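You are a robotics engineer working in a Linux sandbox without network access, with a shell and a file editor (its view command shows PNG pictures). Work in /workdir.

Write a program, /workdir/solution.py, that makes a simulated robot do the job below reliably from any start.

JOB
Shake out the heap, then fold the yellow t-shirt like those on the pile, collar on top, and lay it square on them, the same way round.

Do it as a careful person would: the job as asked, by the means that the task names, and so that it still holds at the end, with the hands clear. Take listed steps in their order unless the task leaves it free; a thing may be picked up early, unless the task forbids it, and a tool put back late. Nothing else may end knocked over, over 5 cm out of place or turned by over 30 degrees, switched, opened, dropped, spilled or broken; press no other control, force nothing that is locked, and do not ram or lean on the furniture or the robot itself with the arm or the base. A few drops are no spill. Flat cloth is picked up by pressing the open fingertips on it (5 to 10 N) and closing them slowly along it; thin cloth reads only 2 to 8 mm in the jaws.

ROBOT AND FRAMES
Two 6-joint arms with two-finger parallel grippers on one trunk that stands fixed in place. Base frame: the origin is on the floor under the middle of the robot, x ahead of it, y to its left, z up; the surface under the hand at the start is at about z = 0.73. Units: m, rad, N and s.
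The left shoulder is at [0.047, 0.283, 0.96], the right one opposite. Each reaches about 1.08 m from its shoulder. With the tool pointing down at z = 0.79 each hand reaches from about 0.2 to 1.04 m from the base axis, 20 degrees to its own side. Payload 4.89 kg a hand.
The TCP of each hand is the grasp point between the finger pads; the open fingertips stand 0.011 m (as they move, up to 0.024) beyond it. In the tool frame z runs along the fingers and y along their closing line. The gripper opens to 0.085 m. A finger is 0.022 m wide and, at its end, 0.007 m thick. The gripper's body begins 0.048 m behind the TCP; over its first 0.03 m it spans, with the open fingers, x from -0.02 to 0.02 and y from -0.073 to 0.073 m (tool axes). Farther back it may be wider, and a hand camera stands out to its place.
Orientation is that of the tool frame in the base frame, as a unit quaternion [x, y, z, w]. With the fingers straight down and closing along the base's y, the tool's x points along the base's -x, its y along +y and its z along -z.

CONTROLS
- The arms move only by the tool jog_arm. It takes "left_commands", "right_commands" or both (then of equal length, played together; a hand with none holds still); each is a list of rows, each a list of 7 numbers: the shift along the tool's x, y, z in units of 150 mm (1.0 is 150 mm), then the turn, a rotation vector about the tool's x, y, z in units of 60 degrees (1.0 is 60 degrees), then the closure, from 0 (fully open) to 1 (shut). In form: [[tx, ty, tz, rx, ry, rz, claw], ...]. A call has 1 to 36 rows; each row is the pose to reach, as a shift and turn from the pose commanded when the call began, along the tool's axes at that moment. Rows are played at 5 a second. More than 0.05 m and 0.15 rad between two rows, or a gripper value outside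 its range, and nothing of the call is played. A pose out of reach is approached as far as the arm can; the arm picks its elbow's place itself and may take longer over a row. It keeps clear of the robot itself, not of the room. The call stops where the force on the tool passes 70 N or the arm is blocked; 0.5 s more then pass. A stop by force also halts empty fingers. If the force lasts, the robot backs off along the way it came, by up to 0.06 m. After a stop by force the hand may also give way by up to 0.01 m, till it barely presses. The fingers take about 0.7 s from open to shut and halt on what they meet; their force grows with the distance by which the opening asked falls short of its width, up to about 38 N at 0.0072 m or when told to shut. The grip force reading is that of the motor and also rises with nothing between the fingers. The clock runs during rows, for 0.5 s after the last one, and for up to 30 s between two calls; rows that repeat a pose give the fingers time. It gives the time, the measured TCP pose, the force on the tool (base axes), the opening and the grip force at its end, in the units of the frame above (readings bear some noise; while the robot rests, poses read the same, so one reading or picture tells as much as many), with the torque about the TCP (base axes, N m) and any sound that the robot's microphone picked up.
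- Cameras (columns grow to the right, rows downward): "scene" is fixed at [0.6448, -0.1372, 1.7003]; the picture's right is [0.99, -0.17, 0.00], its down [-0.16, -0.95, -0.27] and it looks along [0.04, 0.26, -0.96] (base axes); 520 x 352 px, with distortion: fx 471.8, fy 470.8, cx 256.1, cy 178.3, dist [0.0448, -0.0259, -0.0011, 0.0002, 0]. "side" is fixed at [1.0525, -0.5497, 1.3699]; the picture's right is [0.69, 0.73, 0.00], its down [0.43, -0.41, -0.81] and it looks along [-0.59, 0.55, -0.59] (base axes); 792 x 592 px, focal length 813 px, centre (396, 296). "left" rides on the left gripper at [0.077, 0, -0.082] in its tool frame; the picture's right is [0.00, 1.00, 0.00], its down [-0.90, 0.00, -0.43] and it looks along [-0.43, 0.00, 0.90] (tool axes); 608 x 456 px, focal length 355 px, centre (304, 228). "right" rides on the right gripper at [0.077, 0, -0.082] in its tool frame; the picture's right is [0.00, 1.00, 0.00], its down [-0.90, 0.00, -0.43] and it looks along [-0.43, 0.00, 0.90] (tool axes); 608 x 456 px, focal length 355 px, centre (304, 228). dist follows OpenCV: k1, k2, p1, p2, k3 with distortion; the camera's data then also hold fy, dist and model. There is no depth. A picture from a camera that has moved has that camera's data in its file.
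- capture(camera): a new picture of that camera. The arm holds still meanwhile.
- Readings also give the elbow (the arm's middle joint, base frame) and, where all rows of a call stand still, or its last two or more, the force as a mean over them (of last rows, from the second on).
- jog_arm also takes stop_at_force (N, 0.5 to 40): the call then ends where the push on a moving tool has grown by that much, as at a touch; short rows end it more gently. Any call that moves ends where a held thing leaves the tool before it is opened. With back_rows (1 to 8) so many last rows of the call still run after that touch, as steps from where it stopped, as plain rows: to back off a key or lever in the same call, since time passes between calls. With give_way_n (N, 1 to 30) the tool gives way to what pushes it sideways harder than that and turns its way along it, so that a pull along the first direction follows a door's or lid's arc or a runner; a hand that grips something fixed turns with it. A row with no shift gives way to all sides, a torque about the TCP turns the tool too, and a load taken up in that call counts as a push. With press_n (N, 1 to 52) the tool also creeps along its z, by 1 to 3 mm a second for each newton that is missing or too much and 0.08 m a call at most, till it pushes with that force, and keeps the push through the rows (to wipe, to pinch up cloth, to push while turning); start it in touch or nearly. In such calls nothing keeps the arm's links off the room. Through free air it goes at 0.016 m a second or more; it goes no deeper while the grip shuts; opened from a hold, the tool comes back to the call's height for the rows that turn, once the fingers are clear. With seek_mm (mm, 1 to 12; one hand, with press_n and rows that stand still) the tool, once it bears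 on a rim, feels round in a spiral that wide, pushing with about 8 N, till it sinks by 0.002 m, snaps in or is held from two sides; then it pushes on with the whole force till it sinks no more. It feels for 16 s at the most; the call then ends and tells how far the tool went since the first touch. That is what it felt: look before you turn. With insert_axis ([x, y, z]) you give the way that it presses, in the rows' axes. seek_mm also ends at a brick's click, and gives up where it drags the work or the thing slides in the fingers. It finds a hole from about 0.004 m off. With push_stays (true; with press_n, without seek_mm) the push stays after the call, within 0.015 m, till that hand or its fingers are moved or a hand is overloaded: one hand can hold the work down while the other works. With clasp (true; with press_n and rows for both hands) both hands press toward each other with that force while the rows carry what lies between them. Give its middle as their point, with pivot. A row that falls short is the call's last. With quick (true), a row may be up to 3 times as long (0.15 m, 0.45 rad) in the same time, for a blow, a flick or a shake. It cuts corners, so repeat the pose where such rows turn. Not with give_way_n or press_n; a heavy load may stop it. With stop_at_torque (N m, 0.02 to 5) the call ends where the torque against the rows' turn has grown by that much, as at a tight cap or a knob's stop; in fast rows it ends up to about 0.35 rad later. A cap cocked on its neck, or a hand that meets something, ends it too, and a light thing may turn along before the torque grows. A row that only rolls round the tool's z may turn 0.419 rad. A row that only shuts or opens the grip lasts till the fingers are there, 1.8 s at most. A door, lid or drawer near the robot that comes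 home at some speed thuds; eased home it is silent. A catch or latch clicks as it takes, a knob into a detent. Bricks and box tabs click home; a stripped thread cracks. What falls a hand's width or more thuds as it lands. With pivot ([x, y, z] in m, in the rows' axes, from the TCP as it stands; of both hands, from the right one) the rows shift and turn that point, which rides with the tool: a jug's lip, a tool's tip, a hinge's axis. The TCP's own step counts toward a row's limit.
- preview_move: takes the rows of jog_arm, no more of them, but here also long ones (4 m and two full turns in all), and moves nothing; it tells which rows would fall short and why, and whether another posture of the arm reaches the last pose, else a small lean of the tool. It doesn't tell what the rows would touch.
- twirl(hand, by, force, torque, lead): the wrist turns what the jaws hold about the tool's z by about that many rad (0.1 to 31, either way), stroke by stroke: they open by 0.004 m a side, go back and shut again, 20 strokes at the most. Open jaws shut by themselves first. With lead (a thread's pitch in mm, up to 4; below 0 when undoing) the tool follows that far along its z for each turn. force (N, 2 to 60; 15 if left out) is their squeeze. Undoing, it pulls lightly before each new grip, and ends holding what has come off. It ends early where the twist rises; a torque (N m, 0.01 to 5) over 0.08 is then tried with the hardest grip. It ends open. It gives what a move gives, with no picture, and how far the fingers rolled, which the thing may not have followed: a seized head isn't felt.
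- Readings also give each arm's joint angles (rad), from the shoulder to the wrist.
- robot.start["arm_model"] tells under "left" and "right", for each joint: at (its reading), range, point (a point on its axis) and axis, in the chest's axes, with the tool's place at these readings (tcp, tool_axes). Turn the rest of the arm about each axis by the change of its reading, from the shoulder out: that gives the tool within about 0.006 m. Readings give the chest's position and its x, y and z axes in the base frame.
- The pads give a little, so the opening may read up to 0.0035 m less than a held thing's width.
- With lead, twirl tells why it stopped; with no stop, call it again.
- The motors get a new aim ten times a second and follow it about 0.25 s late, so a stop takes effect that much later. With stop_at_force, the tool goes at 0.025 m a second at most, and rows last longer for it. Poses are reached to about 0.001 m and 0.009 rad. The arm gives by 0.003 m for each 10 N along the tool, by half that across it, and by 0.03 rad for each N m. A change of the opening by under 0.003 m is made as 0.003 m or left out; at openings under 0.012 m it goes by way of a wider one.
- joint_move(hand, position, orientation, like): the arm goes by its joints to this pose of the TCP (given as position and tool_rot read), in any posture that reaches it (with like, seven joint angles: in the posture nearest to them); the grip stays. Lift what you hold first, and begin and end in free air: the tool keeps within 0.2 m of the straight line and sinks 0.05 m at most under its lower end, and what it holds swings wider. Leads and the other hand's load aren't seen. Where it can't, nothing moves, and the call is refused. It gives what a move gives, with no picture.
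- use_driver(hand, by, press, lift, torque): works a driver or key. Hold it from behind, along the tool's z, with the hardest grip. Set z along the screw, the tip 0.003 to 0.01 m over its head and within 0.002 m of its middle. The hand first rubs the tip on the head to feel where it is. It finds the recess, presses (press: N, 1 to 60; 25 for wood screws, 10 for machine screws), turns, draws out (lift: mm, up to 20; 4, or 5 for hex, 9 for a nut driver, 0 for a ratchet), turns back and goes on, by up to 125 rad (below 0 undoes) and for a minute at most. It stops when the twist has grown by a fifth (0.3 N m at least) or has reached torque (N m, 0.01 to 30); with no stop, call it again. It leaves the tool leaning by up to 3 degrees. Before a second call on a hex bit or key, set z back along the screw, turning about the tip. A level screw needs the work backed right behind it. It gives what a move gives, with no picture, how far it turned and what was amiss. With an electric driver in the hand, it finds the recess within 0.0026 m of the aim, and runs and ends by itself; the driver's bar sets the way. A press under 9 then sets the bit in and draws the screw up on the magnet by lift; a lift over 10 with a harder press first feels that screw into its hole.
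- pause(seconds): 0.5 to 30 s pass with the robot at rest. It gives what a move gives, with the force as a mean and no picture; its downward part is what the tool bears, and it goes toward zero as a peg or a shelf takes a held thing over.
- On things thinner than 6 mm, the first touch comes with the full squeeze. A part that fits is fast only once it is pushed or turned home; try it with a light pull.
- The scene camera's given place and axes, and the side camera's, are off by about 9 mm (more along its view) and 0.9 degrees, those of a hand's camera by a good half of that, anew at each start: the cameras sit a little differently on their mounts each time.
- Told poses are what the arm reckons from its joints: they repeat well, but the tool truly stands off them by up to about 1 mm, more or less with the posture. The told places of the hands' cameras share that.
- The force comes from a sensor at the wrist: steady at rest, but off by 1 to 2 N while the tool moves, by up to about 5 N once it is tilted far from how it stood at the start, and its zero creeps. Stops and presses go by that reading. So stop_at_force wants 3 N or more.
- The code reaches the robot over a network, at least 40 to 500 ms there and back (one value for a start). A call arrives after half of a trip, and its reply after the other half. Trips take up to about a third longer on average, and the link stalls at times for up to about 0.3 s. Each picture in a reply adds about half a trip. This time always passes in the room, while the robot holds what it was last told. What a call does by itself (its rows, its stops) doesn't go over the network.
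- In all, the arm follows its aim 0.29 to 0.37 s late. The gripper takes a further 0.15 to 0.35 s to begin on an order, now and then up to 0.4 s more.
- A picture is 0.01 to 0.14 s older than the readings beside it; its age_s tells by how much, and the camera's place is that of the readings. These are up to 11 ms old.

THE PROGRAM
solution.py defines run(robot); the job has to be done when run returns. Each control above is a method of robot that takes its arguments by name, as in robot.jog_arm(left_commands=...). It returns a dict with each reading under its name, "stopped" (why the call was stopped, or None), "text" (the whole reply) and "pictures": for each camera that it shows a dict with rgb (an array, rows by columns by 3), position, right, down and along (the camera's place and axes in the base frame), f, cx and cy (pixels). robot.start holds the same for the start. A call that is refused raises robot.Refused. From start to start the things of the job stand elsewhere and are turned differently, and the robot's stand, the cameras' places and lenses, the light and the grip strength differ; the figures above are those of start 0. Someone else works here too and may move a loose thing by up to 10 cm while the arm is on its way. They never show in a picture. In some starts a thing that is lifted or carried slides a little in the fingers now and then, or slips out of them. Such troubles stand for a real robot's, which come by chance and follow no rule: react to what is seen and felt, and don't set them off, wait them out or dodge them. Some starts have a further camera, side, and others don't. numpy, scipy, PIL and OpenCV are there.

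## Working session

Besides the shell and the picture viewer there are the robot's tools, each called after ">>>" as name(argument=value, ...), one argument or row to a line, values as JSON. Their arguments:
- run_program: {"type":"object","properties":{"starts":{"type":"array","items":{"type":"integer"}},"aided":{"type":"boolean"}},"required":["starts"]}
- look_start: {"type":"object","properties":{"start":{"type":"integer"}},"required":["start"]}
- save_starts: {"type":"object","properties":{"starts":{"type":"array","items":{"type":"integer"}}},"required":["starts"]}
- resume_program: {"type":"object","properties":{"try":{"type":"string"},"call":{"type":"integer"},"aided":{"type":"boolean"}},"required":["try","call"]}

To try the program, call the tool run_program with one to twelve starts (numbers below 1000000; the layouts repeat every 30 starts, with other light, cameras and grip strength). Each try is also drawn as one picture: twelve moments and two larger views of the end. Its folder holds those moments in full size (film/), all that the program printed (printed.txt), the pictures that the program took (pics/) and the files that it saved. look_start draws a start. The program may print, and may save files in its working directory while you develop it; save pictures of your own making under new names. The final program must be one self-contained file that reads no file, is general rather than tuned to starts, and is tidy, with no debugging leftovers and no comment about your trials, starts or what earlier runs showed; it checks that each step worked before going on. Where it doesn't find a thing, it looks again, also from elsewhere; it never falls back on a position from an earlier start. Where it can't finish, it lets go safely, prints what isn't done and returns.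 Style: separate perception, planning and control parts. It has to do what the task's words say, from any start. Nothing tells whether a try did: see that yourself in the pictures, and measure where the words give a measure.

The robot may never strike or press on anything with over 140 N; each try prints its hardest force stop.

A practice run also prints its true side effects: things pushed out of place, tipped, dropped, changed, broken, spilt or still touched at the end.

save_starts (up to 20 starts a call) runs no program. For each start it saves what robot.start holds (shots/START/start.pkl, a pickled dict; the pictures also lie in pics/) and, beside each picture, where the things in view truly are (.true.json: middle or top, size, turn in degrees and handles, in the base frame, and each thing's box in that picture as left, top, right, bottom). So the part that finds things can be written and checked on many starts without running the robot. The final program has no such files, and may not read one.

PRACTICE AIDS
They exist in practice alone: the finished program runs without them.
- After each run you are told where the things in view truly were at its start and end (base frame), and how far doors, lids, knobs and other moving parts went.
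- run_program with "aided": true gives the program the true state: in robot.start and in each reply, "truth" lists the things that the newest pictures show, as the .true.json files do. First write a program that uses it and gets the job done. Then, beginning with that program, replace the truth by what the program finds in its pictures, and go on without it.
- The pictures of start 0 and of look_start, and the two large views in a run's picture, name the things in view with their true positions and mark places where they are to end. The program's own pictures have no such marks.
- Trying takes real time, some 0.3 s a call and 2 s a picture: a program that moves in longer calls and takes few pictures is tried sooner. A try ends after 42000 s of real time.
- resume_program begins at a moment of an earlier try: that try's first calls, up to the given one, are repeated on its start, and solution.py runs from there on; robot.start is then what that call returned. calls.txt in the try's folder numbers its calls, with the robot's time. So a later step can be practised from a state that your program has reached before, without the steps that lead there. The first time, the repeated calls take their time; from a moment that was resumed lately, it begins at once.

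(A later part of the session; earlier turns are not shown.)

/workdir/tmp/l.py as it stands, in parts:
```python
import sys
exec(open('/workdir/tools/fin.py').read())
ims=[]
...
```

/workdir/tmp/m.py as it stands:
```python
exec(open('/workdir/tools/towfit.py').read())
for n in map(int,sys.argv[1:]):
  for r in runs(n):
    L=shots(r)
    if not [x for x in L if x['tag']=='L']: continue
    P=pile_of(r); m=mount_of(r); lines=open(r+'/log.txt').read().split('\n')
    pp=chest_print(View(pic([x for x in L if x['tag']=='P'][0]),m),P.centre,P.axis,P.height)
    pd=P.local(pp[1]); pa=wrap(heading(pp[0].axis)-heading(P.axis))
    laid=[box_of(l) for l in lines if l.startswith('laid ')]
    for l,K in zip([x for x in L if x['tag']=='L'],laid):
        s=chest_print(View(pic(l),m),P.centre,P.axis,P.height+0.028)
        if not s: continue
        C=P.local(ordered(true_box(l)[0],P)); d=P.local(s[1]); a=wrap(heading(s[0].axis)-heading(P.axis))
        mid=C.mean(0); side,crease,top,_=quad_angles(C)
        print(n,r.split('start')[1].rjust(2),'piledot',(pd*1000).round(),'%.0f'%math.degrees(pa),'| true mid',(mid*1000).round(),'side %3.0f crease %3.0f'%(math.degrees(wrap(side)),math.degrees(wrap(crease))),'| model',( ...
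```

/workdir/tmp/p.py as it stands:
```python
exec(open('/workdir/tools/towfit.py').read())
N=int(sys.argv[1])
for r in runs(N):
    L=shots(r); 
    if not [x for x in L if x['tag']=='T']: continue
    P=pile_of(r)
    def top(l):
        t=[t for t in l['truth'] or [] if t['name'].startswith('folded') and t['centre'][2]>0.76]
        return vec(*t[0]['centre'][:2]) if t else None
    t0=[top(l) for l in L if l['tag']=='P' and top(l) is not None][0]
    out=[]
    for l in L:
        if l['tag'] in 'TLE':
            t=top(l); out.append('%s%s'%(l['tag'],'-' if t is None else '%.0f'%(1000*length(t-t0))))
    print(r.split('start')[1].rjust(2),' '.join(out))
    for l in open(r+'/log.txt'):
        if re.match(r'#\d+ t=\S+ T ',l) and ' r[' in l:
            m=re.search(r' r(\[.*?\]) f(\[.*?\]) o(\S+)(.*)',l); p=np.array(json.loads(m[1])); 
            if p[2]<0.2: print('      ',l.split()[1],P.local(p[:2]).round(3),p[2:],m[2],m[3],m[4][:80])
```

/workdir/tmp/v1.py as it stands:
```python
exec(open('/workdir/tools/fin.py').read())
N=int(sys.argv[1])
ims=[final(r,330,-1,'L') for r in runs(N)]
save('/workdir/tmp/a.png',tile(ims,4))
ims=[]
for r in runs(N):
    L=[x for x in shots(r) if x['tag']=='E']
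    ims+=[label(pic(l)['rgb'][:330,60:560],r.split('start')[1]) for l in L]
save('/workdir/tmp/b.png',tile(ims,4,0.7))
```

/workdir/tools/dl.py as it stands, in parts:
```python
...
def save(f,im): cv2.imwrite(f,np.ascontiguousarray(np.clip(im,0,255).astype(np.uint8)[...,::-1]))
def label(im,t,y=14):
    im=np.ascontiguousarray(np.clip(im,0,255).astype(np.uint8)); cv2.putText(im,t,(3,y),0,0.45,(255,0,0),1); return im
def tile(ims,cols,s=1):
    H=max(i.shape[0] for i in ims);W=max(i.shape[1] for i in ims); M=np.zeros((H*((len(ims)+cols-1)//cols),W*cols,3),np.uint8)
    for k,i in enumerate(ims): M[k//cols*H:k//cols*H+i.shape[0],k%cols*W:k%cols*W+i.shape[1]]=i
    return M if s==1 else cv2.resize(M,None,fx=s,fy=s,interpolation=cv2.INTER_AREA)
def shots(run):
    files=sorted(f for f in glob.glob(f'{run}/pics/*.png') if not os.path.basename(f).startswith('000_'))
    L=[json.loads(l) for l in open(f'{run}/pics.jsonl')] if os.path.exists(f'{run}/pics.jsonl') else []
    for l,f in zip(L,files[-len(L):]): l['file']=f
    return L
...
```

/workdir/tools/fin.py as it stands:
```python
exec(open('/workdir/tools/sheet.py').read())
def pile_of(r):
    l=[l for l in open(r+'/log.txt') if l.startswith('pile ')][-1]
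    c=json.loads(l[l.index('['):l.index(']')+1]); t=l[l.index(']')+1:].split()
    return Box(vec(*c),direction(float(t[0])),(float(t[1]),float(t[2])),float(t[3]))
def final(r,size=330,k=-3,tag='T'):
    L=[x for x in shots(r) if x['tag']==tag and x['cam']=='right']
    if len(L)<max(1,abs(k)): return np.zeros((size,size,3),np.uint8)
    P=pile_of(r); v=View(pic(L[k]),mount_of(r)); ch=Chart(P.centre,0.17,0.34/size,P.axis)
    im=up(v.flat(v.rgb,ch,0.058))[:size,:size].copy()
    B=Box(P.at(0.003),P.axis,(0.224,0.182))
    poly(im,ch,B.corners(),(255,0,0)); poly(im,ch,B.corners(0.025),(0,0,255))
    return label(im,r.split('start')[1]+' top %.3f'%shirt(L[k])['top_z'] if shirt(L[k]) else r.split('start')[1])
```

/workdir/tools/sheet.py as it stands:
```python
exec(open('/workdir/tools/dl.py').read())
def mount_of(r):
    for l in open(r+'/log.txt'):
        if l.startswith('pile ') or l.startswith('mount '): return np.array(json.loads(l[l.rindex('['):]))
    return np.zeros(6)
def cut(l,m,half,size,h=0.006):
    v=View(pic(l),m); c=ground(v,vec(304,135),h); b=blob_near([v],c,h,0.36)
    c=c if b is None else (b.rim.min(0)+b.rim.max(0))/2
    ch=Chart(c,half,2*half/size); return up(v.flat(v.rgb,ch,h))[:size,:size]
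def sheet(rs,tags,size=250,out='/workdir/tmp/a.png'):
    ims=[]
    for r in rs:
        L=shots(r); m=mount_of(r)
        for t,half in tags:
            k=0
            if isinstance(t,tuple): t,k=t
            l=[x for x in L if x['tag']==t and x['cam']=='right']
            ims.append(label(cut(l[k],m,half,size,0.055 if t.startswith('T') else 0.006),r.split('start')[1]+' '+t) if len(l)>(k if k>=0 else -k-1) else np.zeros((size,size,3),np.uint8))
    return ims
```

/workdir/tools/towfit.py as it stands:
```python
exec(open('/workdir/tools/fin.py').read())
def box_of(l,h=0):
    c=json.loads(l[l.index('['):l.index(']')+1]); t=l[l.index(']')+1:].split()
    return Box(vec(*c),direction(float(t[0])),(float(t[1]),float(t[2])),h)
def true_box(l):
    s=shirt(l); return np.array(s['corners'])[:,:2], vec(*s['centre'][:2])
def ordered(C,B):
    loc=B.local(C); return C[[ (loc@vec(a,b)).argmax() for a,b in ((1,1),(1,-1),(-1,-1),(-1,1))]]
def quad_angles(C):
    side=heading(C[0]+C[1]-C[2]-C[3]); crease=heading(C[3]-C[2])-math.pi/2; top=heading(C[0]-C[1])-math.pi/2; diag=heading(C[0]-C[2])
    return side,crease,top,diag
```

>>> run_program(
  starts=[2,16,9,18,3,4,10,12,17,21,27,29],
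  aided=true,
)

```text
start 2: the program ran to its end; ended at 179 s after 72 calls; force stops 0; side effects: none; picture: runs/017_start2/film.png
truly, at the start (base frame, m): yellow t-shirt middle [0.856, -0.179, 0.762], its own corners (two of the hem, then the upper outer ends) [[0.778, -0.191, 0.731], [0.849, -0.176, 0.731], [0.915, -0.273, 0.731], [0.794, -0.108, 0.731]], the middle of its top edge [0.942, -0.193, 0.735], 20% lying open; red tape gun middle [0.806, 0.274, 0.759], turned 10.0 degrees
truly, at the end (base frame, m): yellow t-shirt middle [0.728, -0.711, 0.793], its own corners (two of the hem, then the upper outer ends) [[0.807, -0.707, 0.788], [0.776, -0.776, 0.792], [0.698, -0.749, 0.791], [0.779, -0.707, 0.8]], the middle of its top edge [0.827, -0.754, 0.775], 29% lying open; folded yellow t-shirt middle [0.713, -0.726, 0.769], turned -112.0 degrees; folded yellow t-shirt middle [0.746, -0.718, 0.748], turned -113.0 degrees; pile board middle [0.745, -0.72, 0.734], turned -112.0 degrees; red tape gun middle [0.806, 0.274, 0.759], turned 10.0 degrees
Not done: laying it square on the pile; a corner lies 0.036 m off the pile's.

start 16: the program ran to its end; ended at 180 s after 73 calls; force stops 0; side effects: none; picture: runs/017_start16/film.png
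truly, at the start (base frame, m): yellow t-shirt middle [0.736, -0.216, 0.762], its own corners (two of the hem, then the upper outer ends) [[0.659, -0.199, 0.731], [0.731, -0.21, 0.731], [0.757, -0.324, 0.731], [0.704, -0.127, 0.731]], the middle of its top edge [0.811, -0.26, 0.735], 21% lying open; red tape gun middle [0.756, 0.224, 0.759], turned 10.0 degrees
truly, at the end (base frame, m): yellow t-shirt middle [0.687, -0.883, 0.794], its own corners (two of the hem, then the upper outer ends) [[0.747, -0.818, 0.788], [0.757, -0.905, 0.797], [0.706, -0.942, 0.794], [0.72, -0.814, 0.798]], the middle of its top edge [0.806, -0.873, 0.781], 31% lying open; folded yellow t-shirt middle [0.7, -0.877, 0.748], turned -78.0 degrees; pile board middle [0.7, -0.879, 0.734], turned -77.0 degrees; red tape gun middle [0.756, 0.224, 0.759], turned 10.0 degrees
The shirt lies folded on the pile.

start 9: the program ran to its end; ended at 191 s after 71 calls; force stops 0; side effects: none; picture: runs/017_start9/film.png
truly, at the start (base frame, m): yellow t-shirt middle [0.718, -0.11, 0.762], its own corners (two of the hem, then the upper outer ends) [[0.639, -0.111, 0.731], [0.712, -0.106, 0.731], [0.763, -0.211, 0.731], [0.667, -0.03, 0.731]], the middle of its top edge [0.801, -0.136, 0.735], 21% lying open; red tape gun middle [0.656, 0.374, 0.759], turned 10.0 degrees; folded yellow t-shirt middle [0.478, -0.686, 0.769], turned -75.0 degrees
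truly, at the end (base frame, m): yellow t-shirt middle [0.462, -0.688, 0.793], its own corners (two of the hem, then the upper outer ends) [[0.516, -0.62, 0.792], [0.524, -0.69, 0.792], [0.486, -0.727, 0.795], [0.493, -0.707, 0.804]], the middle of its top edge [0.574, -0.65, 0.781], 28% lying open; folded yellow t-shirt middle [0.478, -0.686, 0.769], turned -75.0 degrees; folded yellow t-shirt middle [0.482, -0.679, 0.748], turned -78.0 degrees; pile board middle [0.482, -0.68, 0.734], turned -77.0 degrees; red tape gun middle [0.656, 0.374, 0.759], turned 10.0 degrees
The shirt lies folded on the pile.

start 18: the program ran to its end; ended at 120 s after 46 calls; force stops 0; side effects: none; picture: runs/017_start18/film.png
truly, at the start (base frame, m): yellow t-shirt middle [0.702, -0.226, 0.762], its own corners (two of the hem, then the upper outer ends) [[0.623, -0.227, 0.731], [0.696, -0.221, 0.731], [0.748, -0.326, 0.731], [0.651, -0.146, 0.731]], the middle of its top edge [0.785, -0.251, 0.735], 21% lying open; red tape gun middle [0.656, 0.224, 0.759], turned 10.0 degrees; folded yellow t-shirt middle [0.594, -0.812, 0.769], turned -104.0 degrees; folded yellow t-shirt middle [0.6, -0.807, 0.748], turned -106.0 degrees
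truly, at the end (base frame, m): yellow t-shirt middle [0.557, -0.336, 0.739], its own corners (two of the hem, then the upper outer ends) [[0.586, -0.128, 0.763], [0.638, -0.151, 0.761], [0.543, -0.424, 0.763], [0.556, -0.419, 0.737]], the middle of its top edge [0.512, -0.529, 0.732], 49% lying open; folded yellow t-shirt middle [0.594, -0.812, 0.769], turned -104.0 degrees; folded yellow t-shirt middle [0.6, -0.807, 0.748], turned -106.0 degrees; pile board middle [0.6, -0.809, 0.734], turned -105.0 degrees
Not done: folding the shirt, laying it square on the pile; an arm does not get where it should.

start 3: the program ran to its end; ended at 181 s after 71 calls; force stops 0; side effects: none; picture: runs/017_start3/film.png
truly, at the start (base frame, m): yellow t-shirt middle [0.778, -0.007, 0.762], its own corners (two of the hem, then the upper outer ends) [[0.699, -0.001, 0.731], [0.772, -0.003, 0.731], [0.814, -0.112, 0.731], [0.735, 0.077, 0.731]], the middle of its top edge [0.858, -0.041, 0.735], 21% lying open; red tape gun middle [0.756, 0.474, 0.759], turned 10.0 degrees
truly, at the end (base frame, m): yellow t-shirt middle [0.682, -0.684, 0.794], its own corners (two of the hem, then the upper outer ends) [[0.713, -0.622, 0.798], [0.755, -0.686, 0.794], [0.703, -0.727, 0.796], [0.684, -0.682, 0.792]], the middle of its top edge [0.788, -0.649, 0.781], 28% lying open; folded yellow t-shirt middle [0.689, -0.685, 0.769], turned -74.0 degrees; folded yellow t-shirt middle [0.693, -0.677, 0.748], turned -77.0 degrees; pile board middle [0.693, -0.679, 0.734], turned -76.0 degrees; red tape gun middle [0.756, 0.474, 0.759], turned 10.0 degrees
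The shirt lies folded on the pile.

start 4: the program ran to its end; ended at 200 s after 71 calls; force stops 0; side effects: none; picture: runs/017_start4/film.png
truly, at the start (base frame, m): yellow t-shirt middle [0.733, -0.035, 0.762], its own corners (two of the hem, then the upper outer ends) [[0.654, -0.03, 0.731], [0.727, -0.03, 0.731], [0.771, -0.139, 0.731], [0.688, 0.048, 0.731]], the middle of its top edge [0.814, -0.067, 0.735], 21% lying open; red tape gun middle [0.756, 0.424, 0.759], turned 10.0 degrees; folded yellow t-shirt middle [0.624, -0.648, 0.769], turned -71.0 degrees; folded yellow t-shirt middle [0.628, -0.641, 0.748], turned -74.0 degrees; pile board middle [0.628, -0.642, 0.734], turned -72.0 degrees
truly, at the end (base frame, m): yellow t-shirt middle [0.615, -0.646, 0.793], its own corners (two of the hem, then the upper outer ends) [[0.67, -0.578, 0.791], [0.684, -0.65, 0.792], [0.627, -0.671, 0.794], [0.601, -0.594, 0.789]], the middle of its top edge [0.728, -0.624, 0.785], 29% lying open; folded yellow t-shirt middle [0.624, -0.649, 0.769], turned -71.0 degrees; folded yellow t-shirt middle [0.627, -0.641, 0.748], turned -74.0 degrees; pile board middle [0.628, -0.642, 0.734], turned -72.0 degrees; red tape gun middle [0.756, 0.424, 0.759], turned 10.0 degrees
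The shirt lies folded on the pile.

start 10: the program ran to its end; ended at 172 s after 71 calls; force stops 0; side effects: none; picture: runs/017_start10/film.png
truly, at the start (base frame, m): yellow t-shirt middle [0.787, -0.049, 0.762], its own corners (two of the hem, then the upper outer ends) [[0.709, -0.036, 0.731], [0.781, -0.043, 0.731], [0.814, -0.156, 0.731], [0.75, 0.038, 0.731]], the middle of its top edge [0.864, -0.089, 0.735], 21% lying open; red tape gun middle [0.756, 0.424, 0.759], turned 10.0 degrees; folded yellow t-shirt middle [0.605, -0.593, 0.769], turned -70.0 degrees; folded yellow t-shirt middle [0.608, -0.585, 0.748], turned -72.0 degrees; pile board middle [0.608, -0.587, 0.734], turned -71.0 degrees
truly, at the end (base frame, m): yellow t-shirt middle [0.595, -0.594, 0.794], its own corners (two of the hem, then the upper outer ends) [[0.636, -0.522, 0.796], [0.659, -0.598, 0.8], [0.622, -0.654, 0.796], [0.573, -0.543, 0.798]], the middle of its top edge [0.703, -0.553, 0.781], 29% lying open; folded yellow t-shirt middle [0.605, -0.593, 0.769], turned -70.0 degrees; folded yellow t-shirt middle [0.608, -0.585, 0.748], turned -72.0 degrees; pile board middle [0.608, -0.587, 0.734], turned -71.0 degrees; red tape gun middle [0.756, 0.424, 0.759], turned 10.0 degrees
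The shirt lies folded on the pile.

start 12: the program ran to its end; ended at 185 s after 71 calls; force stops 0; side effects: none; picture: runs/017_start12/film.png
truly, at the start (base frame, m): yellow t-shirt middle [0.732, -0.088, 0.762], its own corners (two of the hem, then the upper outer ends) [[0.661, -0.124, 0.731], [0.724, -0.088, 0.731], [0.817, -0.159, 0.731], [0.651, -0.04, 0.731]], the middle of its top edge [0.818, -0.075, 0.735], 20% lying open; red tape gun middle [0.656, 0.374, 0.759], turned 10.0 degrees; folded yellow t-shirt middle [0.535, -0.664, 0.769], turned -78.0 degrees; folded yellow t-shirt middle [0.539, -0.657, 0.748], turned -81.0 degrees; pile board middle [0.539, -0.659, 0.734], turned -79.0 degrees
truly, at the end (base frame, m): yellow t-shirt middle [0.537, -0.669, 0.793], its own corners (two of the hem, then the upper outer ends) [[0.607, -0.612, 0.79], [0.601, -0.677, 0.796], [0.568, -0.717, 0.789], [0.542, -0.66, 0.793]], the middle of its top edge [0.65, -0.655, 0.78], 28% lying open; folded yellow t-shirt middle [0.535, -0.665, 0.769], turned -78.0 degrees; folded yellow t-shirt middle [0.539, -0.657, 0.748], turned -81.0 degrees; pile board middle [0.539, -0.659, 0.734], turned -79.0 degrees; red tape gun middle [0.656, 0.374, 0.759], turned 10.0 degrees
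The shirt lies folded on the pile.

start 17: the program ran to its end; ended at 177 s after 71 calls; force stops 0; side effects: none; picture: runs/017_start17/film.png
truly, at the start (base frame, m): yellow t-shirt middle [0.677, -0.121, 0.762], its own corners (two of the hem, then the upper outer ends) [[0.6, -0.104, 0.731], [0.672, -0.115, 0.731], [0.698, -0.229, 0.731], [0.646, -0.032, 0.731]], the middle of its top edge [0.752, -0.165, 0.735], 20% lying open; red tape gun middle [0.656, 0.374, 0.759], turned 10.0 degrees; folded yellow t-shirt middle [0.513, -0.644, 0.769], turned -86.0 degrees; folded yellow t-shirt middle [0.518, -0.638, 0.748], turned -88.0 degrees; pile board middle [0.518, -0.639, 0.734], turned -87.0 degrees
truly, at the end (base frame, m): yellow t-shirt middle [0.505, -0.642, 0.795], its own corners (two of the hem, then the upper outer ends) [[0.552, -0.585, 0.795], [0.569, -0.652, 0.794], [0.523, -0.664, 0.794], [0.506, -0.644, 0.806]], the middle of its top edge [0.615, -0.618, 0.781], 26% lying open; folded yellow t-shirt middle [0.513, -0.644, 0.769], turned -86.0 degrees; folded yellow t-shirt middle [0.518, -0.638, 0.748], turned -88.0 degrees; pile board middle [0.518, -0.639, 0.734], turned -87.0 degrees; red tape gun middle [0.656, 0.374, 0.759], turned 10.0 degrees
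The shirt lies folded on the pile.

start 21: the program ran to its end; ended at 169 s after 71 calls; force stops 0; side effects: none; picture: runs/017_start21/film.png
truly, at the start (base frame, m): yellow t-shirt middle [0.684, -0.11, 0.762], its own corners (two of the hem, then the upper outer ends) [[0.608, -0.086, 0.731], [0.679, -0.104, 0.731], [0.696, -0.22, 0.731], [0.66, -0.019, 0.731]], the middle of its top edge [0.755, -0.161, 0.735], 20% lying open; red tape gun middle [0.606, 0.374, 0.759], turned 10.0 degrees; folded yellow t-shirt middle [0.527, -0.699, 0.769], turned -102.0 degrees; folded yellow t-shirt middle [0.534, -0.694, 0.748], turned -105.0 degrees; pile board middle [0.533, -0.696, 0.734], turned -103.0 degrees
truly, at the end (base frame, m): yellow t-shirt middle [0.518, -0.697, 0.793], its own corners (two of the hem, then the upper outer ends) [[0.58, -0.653, 0.798], [0.563, -0.738, 0.796], [0.548, -0.738, 0.793], [0.55, -0.716, 0.814]], the middle of its top edge [0.625, -0.724, 0.781], 28% lying open; folded yellow t-shirt middle [0.527, -0.699, 0.769], turned -102.0 degrees; folded yellow t-shirt middle [0.534, -0.694, 0.748], turned -105.0 degrees; pile board middle [0.533, -0.696, 0.734], turned -103.0 degrees; red tape gun middle [0.606, 0.374, 0.759], turned 10.0 degrees
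The shirt lies folded on the pile.

start 27: the program ran to its end; ended at 210 s after 83 calls; force stops 0; side effects: none; picture: runs/017_start27/film.png
truly, at the start (base frame, m): yellow t-shirt middle [0.643, -0.034, 0.762], its own corners (two of the hem, then the upper outer ends) [[0.567, -0.011, 0.731], [0.638, -0.028, 0.731], [0.655, -0.144, 0.731], [0.618, 0.057, 0.731]], the middle of its top edge [0.714, -0.084, 0.735], 20% lying open; red tape gun middle [0.656, 0.424, 0.759], turned 10.0 degrees
truly, at the end (base frame, m): yellow t-shirt middle [0.565, -0.719, 0.79], its own corners (two of the hem, then the upper outer ends) [[0.565, -0.662, 0.788], [0.584, -0.741, 0.791], [0.645, -0.711, 0.78], [0.518, -0.657, 0.799]], the middle of its top edge [0.684, -0.669, 0.74], 35% lying open; folded yellow t-shirt middle [0.569, -0.725, 0.748], turned -69.0 degrees; pile board middle [0.569, -0.726, 0.734], turned -68.0 degrees; red tape gun middle [0.656, 0.424, 0.759], turned 10.0 degrees
Not done: laying it square on the pile; a corner lies 0.039 m off the pile's.

start 29: the program ran to its end; ended at 289 s after 101 calls; force stops 0; side effects: none; picture: runs/017_start29/film.png
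truly, at the start (base frame, m): yellow t-shirt middle [0.713, -0.05, 0.762], its own corners (two of the hem, then the upper outer ends) [[0.634, -0.045, 0.731], [0.707, -0.046, 0.731], [0.75, -0.154, 0.731], [0.669, 0.033, 0.731]], the middle of its top edge [0.793, -0.083, 0.735], 20% lying open; red tape gun middle [0.656, 0.424, 0.759], turned 10.0 degrees
truly, at the end (base frame, m): yellow t-shirt middle [0.579, -0.7, 0.785], its own corners (two of the hem, then the upper outer ends) [[0.586, -0.616, 0.783], [0.562, -0.742, 0.791], [0.673, -0.744, 0.782], [0.659, -0.579, 0.738]], the middle of its top edge [0.702, -0.765, 0.765], 38% lying open; folded yellow t-shirt middle [0.566, -0.705, 0.769], turned -96.0 degrees; folded yellow t-shirt middle [0.577, -0.701, 0.748], turned -98.0 degrees; pile board middle [0.578, -0.704, 0.734], turned -97.0 degrees; red tape gun middle [0.656, 0.424, 0.759], turned 10.0 degrees
Not done: laying it square on the pile; a corner lies 0.052 m off the pile's.
```

```bash
cd /workdir && python3 tmp/v1.py 17; python3 tmp/m.py 17; for s in 2 16 9 3 4 10 12 17 21 27 29; do echo "== $s $(grep -m1 ^variant runs/017_start$s/log.txt | cut -c9-)"; grep -E "^(bearing|tow -1.0|laid|packet)" runs/017_start$s/log.txt | cut -c1-120 | awk '/^laid/{print; exit} {print}' | tr '\n' '|' | sed 's/tow -1.0//g; s/bearing/B/g'; echo; done; tail -12 runs/017_start18/log.txt | cut -c1-420
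```

```text
17  2 piledot [-21.  -1.] 2 | true mid [-8.  8.] side   7 crease   4 | model [-11.   2.] | print [ 5. -3.]   8 | [[81, 124], [106, -84], [-103, -89], [-115, 82]]
17  3 piledot [-20.  -1.] 0 | true mid [ 4. -2.] side   2 crease   7 | model [ 5. -1.] | print [15. -3.]   2 | [[102, 85], [112, -83], [-90, -89], [-110, 78]]
17  4 piledot [-21.   0.] -0 | true mid [2. 2.] side   2 crease   4 | model [ 1. -3.] | print [11. -9.]  -1 | [[99, 99], [110, -89], [-94, -90], [-107, 87]]
17  9 piledot [-21.  -0.] 1 | true mid [-3.  1.] side   6 crease  11 | model [-6. -1.] | print [ 7. -8.]   5 | [[89, 100], [113, -76], [-92, -94], [-124, 75]]
17 10 piledot [-21.   0.] -0 | true mid [-2.  0.] side   2 crease   4 | model [-1. -7.] | print [10. -7.]   3 | [[96, 97], [104, -89], [-97, -92], [-111, 86]]
17 12 piledot [-20.  -0.] 1 | true mid [10. -9.] side  -4 crease  -1 | model [  7. -12.] | print [18. -9.]  -5 | [[118, 74], [104, -104], [-92, -88], [-90, 84]]
17 16 piledot [-21.   1.] 0 | true mid [-1.  3.] side  -1 crease  -2 | model [-4. -8.] | print [  9. -12.]  -3 | [[102, 105], [99, -104], [-106, -87], [-100, 97]]
17 17 piledot [-20.   0.] 1 | true mid [2. 1.] side   6 crease  10 | model [ 0. -0.] | print [14.  3.]   5 | [[95, 92], [117, -69], [-89, -88], [-116, 70]]
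17 21 piledot [-20.   0.] 1 | true mid [-3.  2.] side   2 crease   4 | model [-2. -7.] | print [10. -8.]   1 | [[94, 99], [110, -87], [-101, -88], [-113, 84]]
17 27 piledot [-21.  -0.] 1 | true mid [11. 12.] side   2 crease  -1 | model [17.  8.] | print [56.  1.]   3 | [[113, 111], [142, -81], [-108, -80], [-104, 97]]
17 29 piledot [-20.   1.] 0 | true mid [15.  2.] side   4 crease  -4 | model [ 25. -27.] | print [ 77. -33.]  -6 | [[124, 139], [136, -117], [-107, -92], [-95, 79]]
17 29 piledot [-20.   1.] 0 | true mid [ 2. 11.] side   5 crease  -1 | model [ 5. -9.] | print [ 56. -18.] -11 | [[97, 151], [138, -109], [-114, -81], [-112, 81]]
== 2 {}
packet [0.6181, -0.0968] 1.4858 0.2230 0.1925 0.0000 [-0.006, -0.0053] 0.8788|B -0.2793| [0.27, -0.79, -0.67, -0.5, -0.32, -0.15, -0.03, 0.04, 0.07] 0.0051 0.0005|B -0.0173| [0.17, -0.29, -0.16, -0.03, 0.06, 0.1] 0.006 -0.007|B 0.0783| [0.12, 0.11, -0.03, -0.15, -0.2] 0.006 0.0199|B 0.0932| [0.06, 0.0, -0.28, -0.49] 0.0116 0.0842|laid [0.7268, -0.7134] -0.2342 0.2230 0.1925 0.0000 [-0.0107, 0.0018] 0.1311 0.0243 0.0356|
== 16 {}
packet [0.6081, -0.1586] 1.3275 0.2286 0.1917 0.0000 [-0.0074, -0.0038] 0.8798|B -0.3511| [0.29, -0.6, -0.43, -0.2, 0.02, 0.18, 0.27, 0.3, 0.27, 0.23] 0.0072 -0.0184|B -0.0774| [0.18, 0.04, 0.23, 0.39, 0.44, 0.4] 0.0095 -0.0335|B -0.0052| [0.12, 0.31, 0.43, 0.45] 0.01 -0.0356|B 0.006| [0.06, 0.43, 0.41, 0.37] 0.0098 -0.035|laid [0.6903, -0.8919] 0.1963 0.2286 0.1917 0.0000 [-0.0045, -0.008] -0.0562 0.0146 0.0255|
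== 9 {'TOW_LEAN': 0.1}
packet [0.62, -0.0614] 1.3026 0.2270 0.1803 0.0000 [-0.008, -0.0059] 0.9333|B 0.0199| [0.27, -0.5, -0.45, -0.37, -0.27, -0.17, -0.09, -0.03, 0.0] 0.0054 0.0047|B 0.013| [0.19, -0.28, -0.23, -0.17, -0.11, -0.06, -0.03] 0.0054 0.0047|B 0.0765| [0.13, 0.02, -0.14, -0.27, -0.31] 0.0064 0.0291|B 0.0418| [0.06, -0.2, -0.33, -0.41] 0.0072 0.0585|laid [0.4688, -0.6877] 0.3406 0.2270 0.1803 0.0000 [-0.0061, -0.0011] 0.085 0.0141 0.0164|
== 3 {}
packet [0.655, 0.0101] 1.6104 0.2154 0.1808 0.0000 [-0.0099, -0.0024] 0.9245|B -0.229| [0.29, -0.56, -0.43, -0.26, -0.08, 0.05, 0.14, 0.18, 0.18, 0.16] 0.0064 -0.0115|B 0.0548| [0.17, 0.09, 0.08, 0.07, 0.06, 0.05] 0.0055 -0.0043|B 0.0831| [0.12, 0.26, 0.04, -0.15, -0.24] 0.006 0.0249|B 0.0458| [0.06, -0.1, -0.24, -0.35] 0.0068 0.0579|laid [0.6905, -0.6846] 0.3074 0.2154 0.1808 0.0000 [0.0048, -0.0012] 0.0312 0.0076 0.0169|
== 4 {'TOW_LEAN': 0.1}
packet [0.6553, 0.0185] 1.5390 0.2201 0.1911 0.0000 [-0.0108, -0.006] 0.9361|B -0.0554| [0.27, -0.49, -0.4, -0.28, -0.15, -0.05, 0.02, 0.06, 0.07] 0.0053 -0.0021|B 0.0007| [0.19, -0.19, -0.12, -0.04, 0.01, 0.05, 0.06] 0.0056 -0.0043|B 0.058| [0.12, 0.1, -0.01, -0.11, -0.15] 0.0057 0.0148|B 0.0481| [0.06, -0.04, -0.18, -0.28] 0.0065 0.0486|laid [0.6225, -0.6497] 0.3165 0.2201 0.1911 0.0000 [0.0009, -0.0027] -0.0162 0.0045 0.014|
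== 10 {}
packet [0.6531, 0.0128] 1.5746 0.2243 0.1880 0.0000 [-0.0099, 0.0003] 0.9257|B 0.0179| [0.27, -0.53, -0.46, -0.36, -0.25, -0.15, -0.07, -0.01, 0.02] 0.0053 0.0034|B 0.0333| [0.18, -0.25, -0.22, -0.17, -0.12, -0.08, -0.05] 0.0055 0.0065|B 0.0257| [0.12, -0.1, -0.14, -0.16, -0.15] 0.0058 0.0144|B 0.0317| [0.06, -0.11, -0.19, -0.24] 0.0063 0.0366|laid [0.6037, -0.5995] 0.4085 0.2243 0.1880 0.0000 [-0.001, -0.0066] 0.0538 0.0127 0.0128|
== 12 {'TOW_LEAN': 0.35}
packet [0.6221, -0.0664] 1.2610 0.2155 0.1788 0.0000 [-0.0087, 0.0022] 0.9103|B -0.1928| [0.28, -0.67, -0.55, -0.38, -0.2, -0.05, 0.06, 0.12, 0.14, 0.13] 0.0059 -0.0077|B None|B -0.0963| [0.13, -0.14, 0.14, 0.36, 0.45] 0.0111 -0.0419|B -0.0381| [0.07, 0.31, 0.44, 0.52] 0.0167 -0.0692|laid [0.54, -0.6748] 0.1284 0.2155 0.1788 0.0000 [0.0065, -0.0122] -0.0855 0.0217 0.0171|
== 17 {}
packet [0.629, -0.0616] 1.2986 0.2171 0.1783 0.0000 [-0.0066, 0.0033] 0.8887|B 0.0505| [0.26, -0.71, -0.65, -0.53, -0.4, -0.27, -0.15, -0.06, -0.01] 0.0056 0.0078|B 0.0097| [0.18, -0.42, -0.33, -0.21, -0.11, -0.05] 0.0055 0.0062|B 0.0639| [0.13, -0.11, -0.21, -0.27, -0.28] 0.0063 0.0264|B 0.0639| [0.06, -0.17, -0.35, -0.46] 0.0081 0.0703|laid [0.51, -0.6424] 0.1699 0.2171 0.1783 0.0000 [0.0001, -0.0001] 0.0947 0.0108 0.016|
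== 21 {}
packet [0.6184, -0.0708] 1.2790 0.2208 0.1832 0.0000 [-0.0086, -0.0007] 0.9251|B -0.1274| [0.29, -0.77, -0.66, -0.5, -0.32, -0.16, -0.03, 0.05, 0.09, 0.1] 0.0054 -0.003|B -0.0782| [0.18, -0.29, -0.08, 0.12, 0.23, 0.25] 0.0074 -0.0199|B -0.0054| [0.12, 0.02, 0.14, 0.23, 0.25] 0.008 -0.0242|B 0.0088| [0.06, 0.25, 0.22, 0.2] 0.0071 -0.019|laid [0.5197, -0.7044] -0.1945 0.2208 0.1832 0.0000 [-0.002, -0.0072] 0.0183 0.0092 0.0116|
== 27 {'REDO': 1}
packet [0.6407, -0.0267] 1.3173 0.2343 0.1969 0.0000 [0.0178, -0.008] 0.8987|B 0.0277| [0.26, -0.36, -0.32, -0.26, -0.19, -0.13, -0.07, -0.03, -0.0] 0.0054 0.004|B 0.0611| [0.18, -0.14, -0.16, -0.18, -0.17, -0.15, -0.13] 0.0059 0.0126|B None|B 0.0687| [0.06, -0.04, -0.22, -0.36] 0.0075 0.0585|laid [0.575, -0.7183] 0.4630 0.2343 0.1969 0.0000 [0.0165, 0.0079] 0.0535 0.022 0.0391|
== 29 {'REDO': 1}
packet [0.6576, 0.0183] 1.2267 0.2442 0.1824 0.0000 [0.0316, -0.002] 0.8636|B -0.1095| [0.28, -0.63, -0.51, -0.35, -0.19, -0.05, 0.05, 0.1, 0.12, 0.12] 0.0058 -0.0064|B None|B None|B -0.0677| [0.06, 0.01, 0.19, 0.33] 0.0159 -0.0543|laid [0.5923, -0.7357] -0.1930 0.2442 0.1824 0.0000 [0.0247, -0.0273] -0.1002 0.0399 0.0442|
#38 t=100.7 F2 14 rows 14s l[0.739, -0.185, 0.073, -1.784, 0.149, -0.007] f[-0.0, 0.0, -0.0] o0.0315 r[0.726, -0.471, 0.075, 1.353, -0.3, 0.001] f[-1.0, -0.0, 0.0] o0.0305
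#39 PIC 15 F2 {"lies_open": 0.71, "top_z": 0.767}
shift 0.0043
#40 t=103.6 F2 6 rows 146s l[0.739, -0.185, 0.003, -1.784, 0.153, -0.002] f[-1.0, 1.0, 6.0] o0.0035 r[0.726, -0.47, 0.004, 1.353, -0.3, 0.001] f[-2.0, 0.0, 9.0] o0.0035
#41 t=108.2 F2 16 rows 166s l[0.616, -0.165, 0.09, -1.784, -0.149, 0.7] f[-0.0, -0.0, 2.0] o0.0215 r[0.519, -0.419, 0.095, 1.36, -0.299, -0.698] f[-1.0, 1.0, 2.0] o0.0225
#42 t=111.8 F2 14 rows 15s l[0.501, 0.3, 0.28, -0.6, 0.104, -0.004] f[0.0, -0.0, 0.0] o0.0505 r[0.562, -0.336, 0.365, 0.0, -0.152, -0.004] f[0.0, -0.0, -1.0] o0.0853
#43 PIC 16 F2 {"lies_open": 0.49, "top_z": 0.775}
shirt [0.5562, -0.3372] -1.7935 0.4010 0.3161 0.0000 0.0706 0 [0.081, 0.086, 0.088, 0.087, 0.086]
strip [0.5584, -0.3292] -1.8015 0.4182 0.1736 0.0000 0.929
#44 t=116.9 X 30 rows 17s l[0.452, -0.452, 0.083, -0.248, 1.153, 0.001] f[-1.0, 0.0, 3.0] o0.0365 r[0.56, -0.336, 0.354, 0.002, -0.152, -0.004] f[-0.0, -0.0, -1.0] o0.0853 left hand out of reach, approached as far as the arm can: row 20 (row 20: the arm would meet the robot's body; short by 0.032 m and 0.052 rad)
#45 t=118.6 X 8 rows 7s l[0.453, -0.452, 0.083, -0.248, 1.153, 0.001] f[-1.0, 1.0, 3.0] o0.0365 r[0.563, -0.359, 0.319, -0.028, -0.172, 0.002] f[0.0, 1.0, 0.0] o0.0352 left hand out of reach, approached as far as the arm can: row 1 (row 1: the arm would meet the robot's body; short by 0.004 m and 0.0 rad)
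#46 t=119.6 X 8 rows 3s l[0.453, -0.452, 0.083, -0.248, 1.153, 0.001] f[-1.0, 0.0, 3.0] o0.0365 r[0.565, -0.379, 0.288, -0.054, -0.182, 0.001] f[1.0, -0.0, -1.0] o0.0352 left hand out of reach, approached as far as the arm can: row 1 (row 1: the arm would meet the robot's body; short by 0.004 m and 0.0 rad)
```

View /workdir/tmp/a.png

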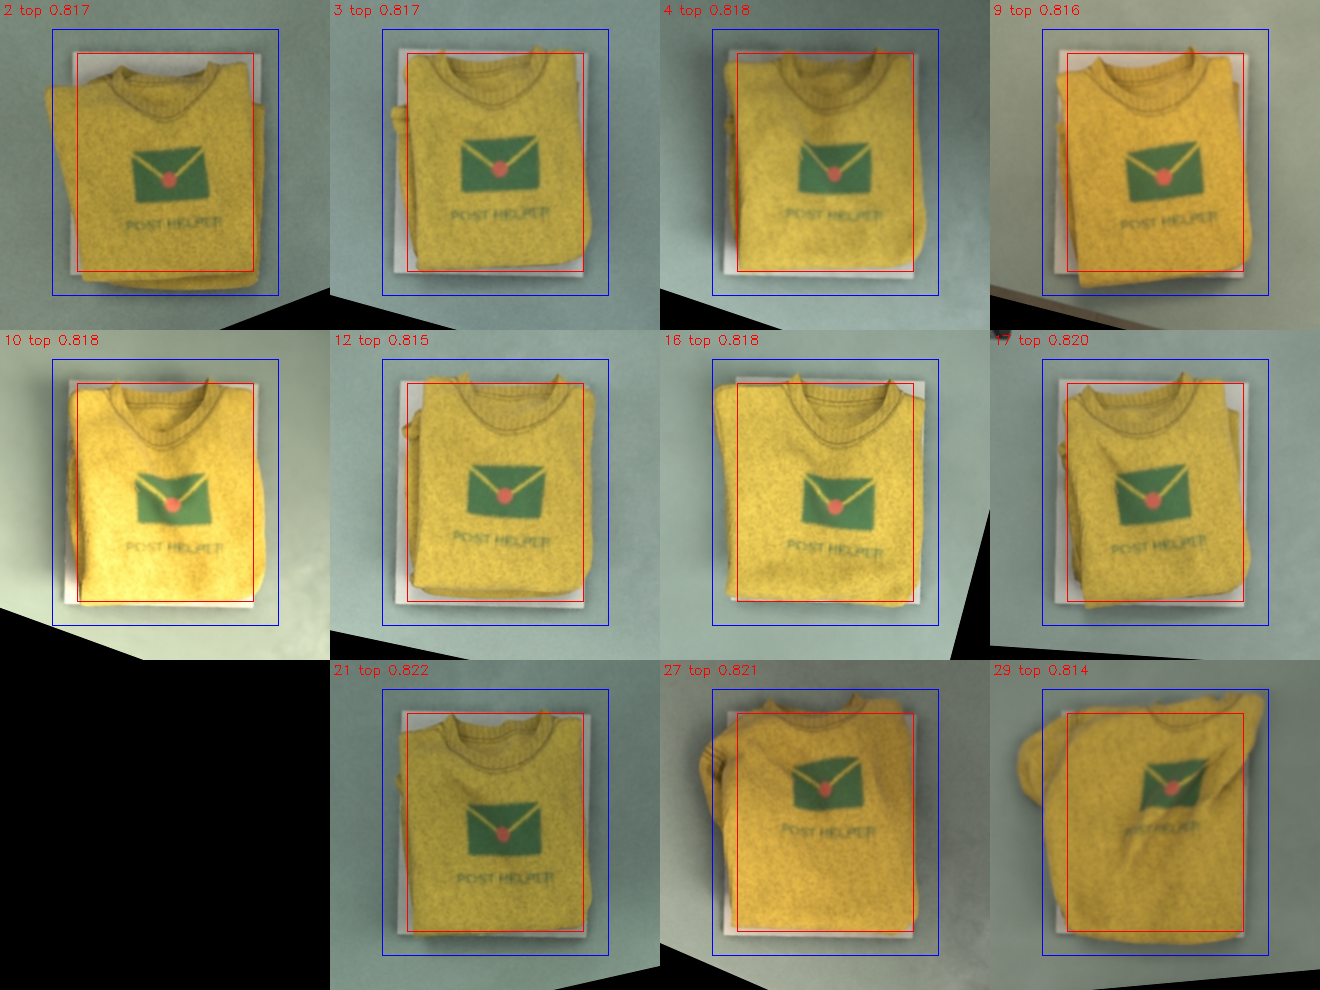

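```bash
cd /workdir
python3 tmp/p.py 17 | grep -A7 -E "^( 2|16|21|29) " | cut -c1-150; cat > tmp/x.py <<'E'
import sys
exec(open('/workdir/tools/fin.py').read())
ims=[]
for s in sys.argv[2:]:
    r='/workdir/runs/%03d_start%s'%(int(sys.argv[1]),s); m=mount_of(r)
    L=[x for x in shots(r) if x['tag'] in('F1','F2','X') and x['tcp'][2]>0.95]
    ims+=[label(cut(l,m,0.25,300),s+' '+l['tag']) for l in L]; ims+=[np.zeros((300,300,3),np.uint8)]*(-len(ims)%5)
save('/workdir/tmp/a.png',tile(ims,5))
E
python3 tmp/x.py 17 27 29; grep -E " X |^strip" runs/017_start27/log.txt | cut -c1-220
```

```text
 2 T- T0 T0 T0 T26 L26 E26 E26
       t=146.2 [-0.221  0.463] [ 0.078  0.613  0.148 -0.003] [0.0, 0.0, -0.0] 0.0521 
       t=149.1 [-0.222  0.465] [0.01  0.616 0.158 0.   ] [-3.0, 4.0, 16.0] 0.0040 
       t=157.0 [0.228 0.132] [ 0.041 -0.194  0.749  0.189] [2.0, -1.0, 0.0] 0.0037 
       t=158.9 [0.15  0.038] [ 0.07  -0.601  0.753  0.253] [2.0, -0.0, -0.0] 0.0037 
       t=162.0 [0.052 0.01 ] [ 0.122 -1.209  0.152  0.251] [1.0, -0.0, -0.0] 0.0037 
       t=163.4 [ 0.005 -0.012] [ 0.121 -1.298  0.146  0.247] [1.0, -0.0, -1.0] 0.0037 
       t=165.3 [-0.037 -0.054] [ 9.700e-02 -1.204e+00 -1.000e-03  2.500e-01] [1.0, 0.0, -0.0] 0.0037 
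--
16 T- T0 T0 T0 T1 L- E1 E-
       t=145.8 [0.123 0.589] [ 0.078  0.441  0.15  -0.001] [1.0, -1.0, -1.0] 0.0520 
       t=149.7 [0.125 0.591] [0.009 0.441 0.157 0.004] [-2.0, 3.0, 16.0] 0.0068 
       t=156.3 [0.146 0.049] [ 0.071 -0.358  0.598  0.177] [-0.0, -1.0, -2.0] 0.0060 
       t=159.3 [0.038 0.033] [ 0.121 -0.903  0.299  0.251] [1.0, -0.0, -2.0] 0.0056 
       t=160.9 [-0.01  0.01] [ 0.122 -0.952  0.301  0.251] [0.0, -0.0, -2.0] 0.0056 
       t=163.3 [-0.057 -0.032] [ 0.099 -0.853  0.299  0.279] [0.0, -0.0, -2.0] 0.0056 
       t=166.7 [-0.121 -0.083] [ 0.151 -0.713  0.304  0.569] [-1.0, -2.0, -3.0] 0.0348 
--
21 T- T0 T0 T0 T0 L- E0 E0
       t=137.6 [0.033 0.525] [ 0.078  0.385  0.151 -0.001] [-0.0, 0.0, 0.0] 0.0524 
       t=140.7 [0.033 0.527] [0.009 0.386 0.154 0.005] [-3.0, 5.0, 18.0] 0.0060 
       t=147.4 [0.165 0.044] [ 0.062 -0.676 -0.001  0.244] [-0.0, -0.0, 0.0] 0.0052 
       t=149.9 [0.057 0.017] [ 0.116 -1.134 -0.002  0.246] [0.0, 1.0, -1.0] 0.0048 
       t=151.4 [0.006 0.   ] [ 0.122 -1.274 -0.002  0.245] [0.0, 0.0, -1.0] 0.0048 
       t=153.1 [-0.045 -0.033] [ 9.800e-02 -1.251e+00 -1.000e-03  2.490e-01] [1.0, 1.0, 0.0] 0.0048 
       t=156.5 [-0.11  -0.093] [ 0.152 -1.166  0.005  0.594] [-1.0, 1.0, -1.0] 0.0348 
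--
29 T- T0 T0 T0 T0 L3 L- E8 E8
       t=235.8 [0.07 0.6 ] [0.078 0.268 0.15  0.   ] [-0.0, 0.0, 0.0] 0.0524 
       t=243.3 [0.07  0.601] [0.009 0.272 0.154 0.005] [-1.0, 2.0, 15.0] 0.0067 
       t=251.4 [0.232 0.071] [ 0.039 -0.468  0.449  0.25 ] [1.0, 1.0, -0.0] 0.0043 
       t=253.6 [0.147 0.036] [ 0.068 -0.779  0.144  0.25 ] [1.0, 1.0, -0.0] 0.0043 
       t=256.1 [0.056 0.019] [ 1.190e-01 -1.119e+00  1.000e-03  2.440e-01] [0.0, 1.0, 0.0] 0.0043 
       t=258.1 [-0.001 -0.006] [ 1.230e-01 -1.157e+00  1.000e-03  2.450e-01] [0.0, 1.0, 0.0] 0.0043 
       t=260.0 [-0.052 -0.04 ] [ 0.099 -1.134  0.002  0.246] [0.0, 0.0, -0.0] 0.0043 
strip [0.588, -0.1711] -1.8069 0.4200 0.1810 0.0000 0.9283
#44 t=115.1 X 16 rows 18s l[0.478, -0.325, 0.075, -0.241, 0.301, 0.004] f[0.0, 0.0, -1.0] o0.0359 r[0.616, -0.361, 0.074, -0.234, -0.3, 0.003] f[0.0, 0.0, 1.0] o0.0356
#45 PIC 17 X {"lies_open": 0.51, "top_z": 0.78}
#46 t=120.2 X 6 rows 224s r[0.617, -0.36, 0.003, -0.236, -0.296, 0.005] f[-0.0, 1.0, 12.0] o0.0035 l[0.479, -0.324, 0.004, -0.235, 0.301, 0.003] f[2.0, 2.0, 7.0] o0.0027
#47 t=127.3 X 25 rows 354s r[0.736, 0.067, 0.087, -0.236, -0.002, -0.208] f[0.0, 1.0, 0.0] o0.0605 l[0.565, 0.107, 0.088, -0.238, 0.598, -0.21] f[0.0, 1.0, -2.0] o0.0605
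#48 t=130.7 X 10 rows 12s l[0.5, 0.455, 0.28, -0.604, 0.101, -0.0] f[-0.0, 0.0, -0.0] o0.0497 r[0.629, -0.045, 0.325, -0.002, -0.144, 0.002] f[0.0, -0.0, 0.0] o0.0832
#49 PIC 18 X {"lies_open": 0.27, "top_z": 0.771}
strip [0.6249, -0.0381] 1.2891 0.2151 0.1845 0.0000 0.9044
#50 t=135.3 X 12 rows 16s l[0.581, 0.053, 0.075, -0.28, 0.302, 0.0] f[0.0, 0.0, -1.0] o0.0348 r[0.716, 0.019, 0.074, -0.283, -0.301, 0.004] f[-0.0, 0.0, 1.0] o0.0348
#51 PIC 19 X {"lies_open": 0.27, "top_z": 0.771}
#52 t=138.9 X 6 rows 208s l[0.582, 0.053, 0.004, -0.285, 0.309, -0.004] f[-0.0, -1.0, 10.0] o0.0051 r[0.716, 0.018, 0.003, -0.282, -0.294, -0.001] f[1.0, 1.0, 8.0] o0.0059
#53 t=144.0 X 20 rows 350s l[0.465, -0.315, 0.101, -0.282, 0.298, -0.0] f[0.0, 0.0, -1.0] o0.0224 r[0.614, -0.362, 0.1, -0.283, -0.301, 0.006] f[0.0, -0.0, 1.0] o0.0219
#54 t=148.3 X 18 rows 35s l[0.5, 0.356, 0.28, -0.6, 0.104, -0.004] f[-0.0, -0.0, -0.0] o0.0505 r[0.591, -0.144, 0.443, -0.004, -0.152, -0.004] f[0.0, -0.0, 0.0] o0.0853
#55 PIC 20 X {"lies_open": 0.44, "top_z": 0.781}
strip [0.5839, -0.1908] -1.8850 0.3454 0.1814 0.0000 0.8871
#56 t=154.1 X 18 rows 18s l[0.462, -0.296, 0.075, -0.311, 0.299, -0.004] f[-0.0, 0.0, -1.0] o0.0365 r[0.612, -0.354, 0.074, -0.317, -0.297, 0.001] f[-0.0, 1.0, 1.0] o0.0343
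#57 PIC 21 X {"lies_open": 0.44, "top_z": 0.781}
#58 t=161.2 X 6 rows 386s r[0.614, -0.354, 0.003, -0.319, -0.301, -0.002] f[0.0, -1.0, 10.0] o0.0065 l[0.463, -0.297, 0.003, -0.313, 0.305, 0.001] f[-0.0, 1.0, 5.0] o0.0065
#59 t=167.5 X 25 rows 211s r[0.769, 0.075, 0.087, -0.317, 0.147, -0.208] f[-0.0, 0.0, 1.0] o0.0599 l[0.583, 0.126, 0.088, -0.316, 0.601, -0.21] f[1.0, 1.0, -2.0] o0.0605
#60 t=170.2 X 10 rows 7s l[0.5, 0.433, 0.28, -0.6, 0.103, 0.0] f[0.0, 1.0, -0.0] o0.0516 r[0.635, -0.068, 0.326, -0.0, -0.144, 0.002] f[0.0, 0.0, 1.0] o0.0832
#61 PIC 22 X {"lies_open": 0.32, "top_z": 0.776}
```

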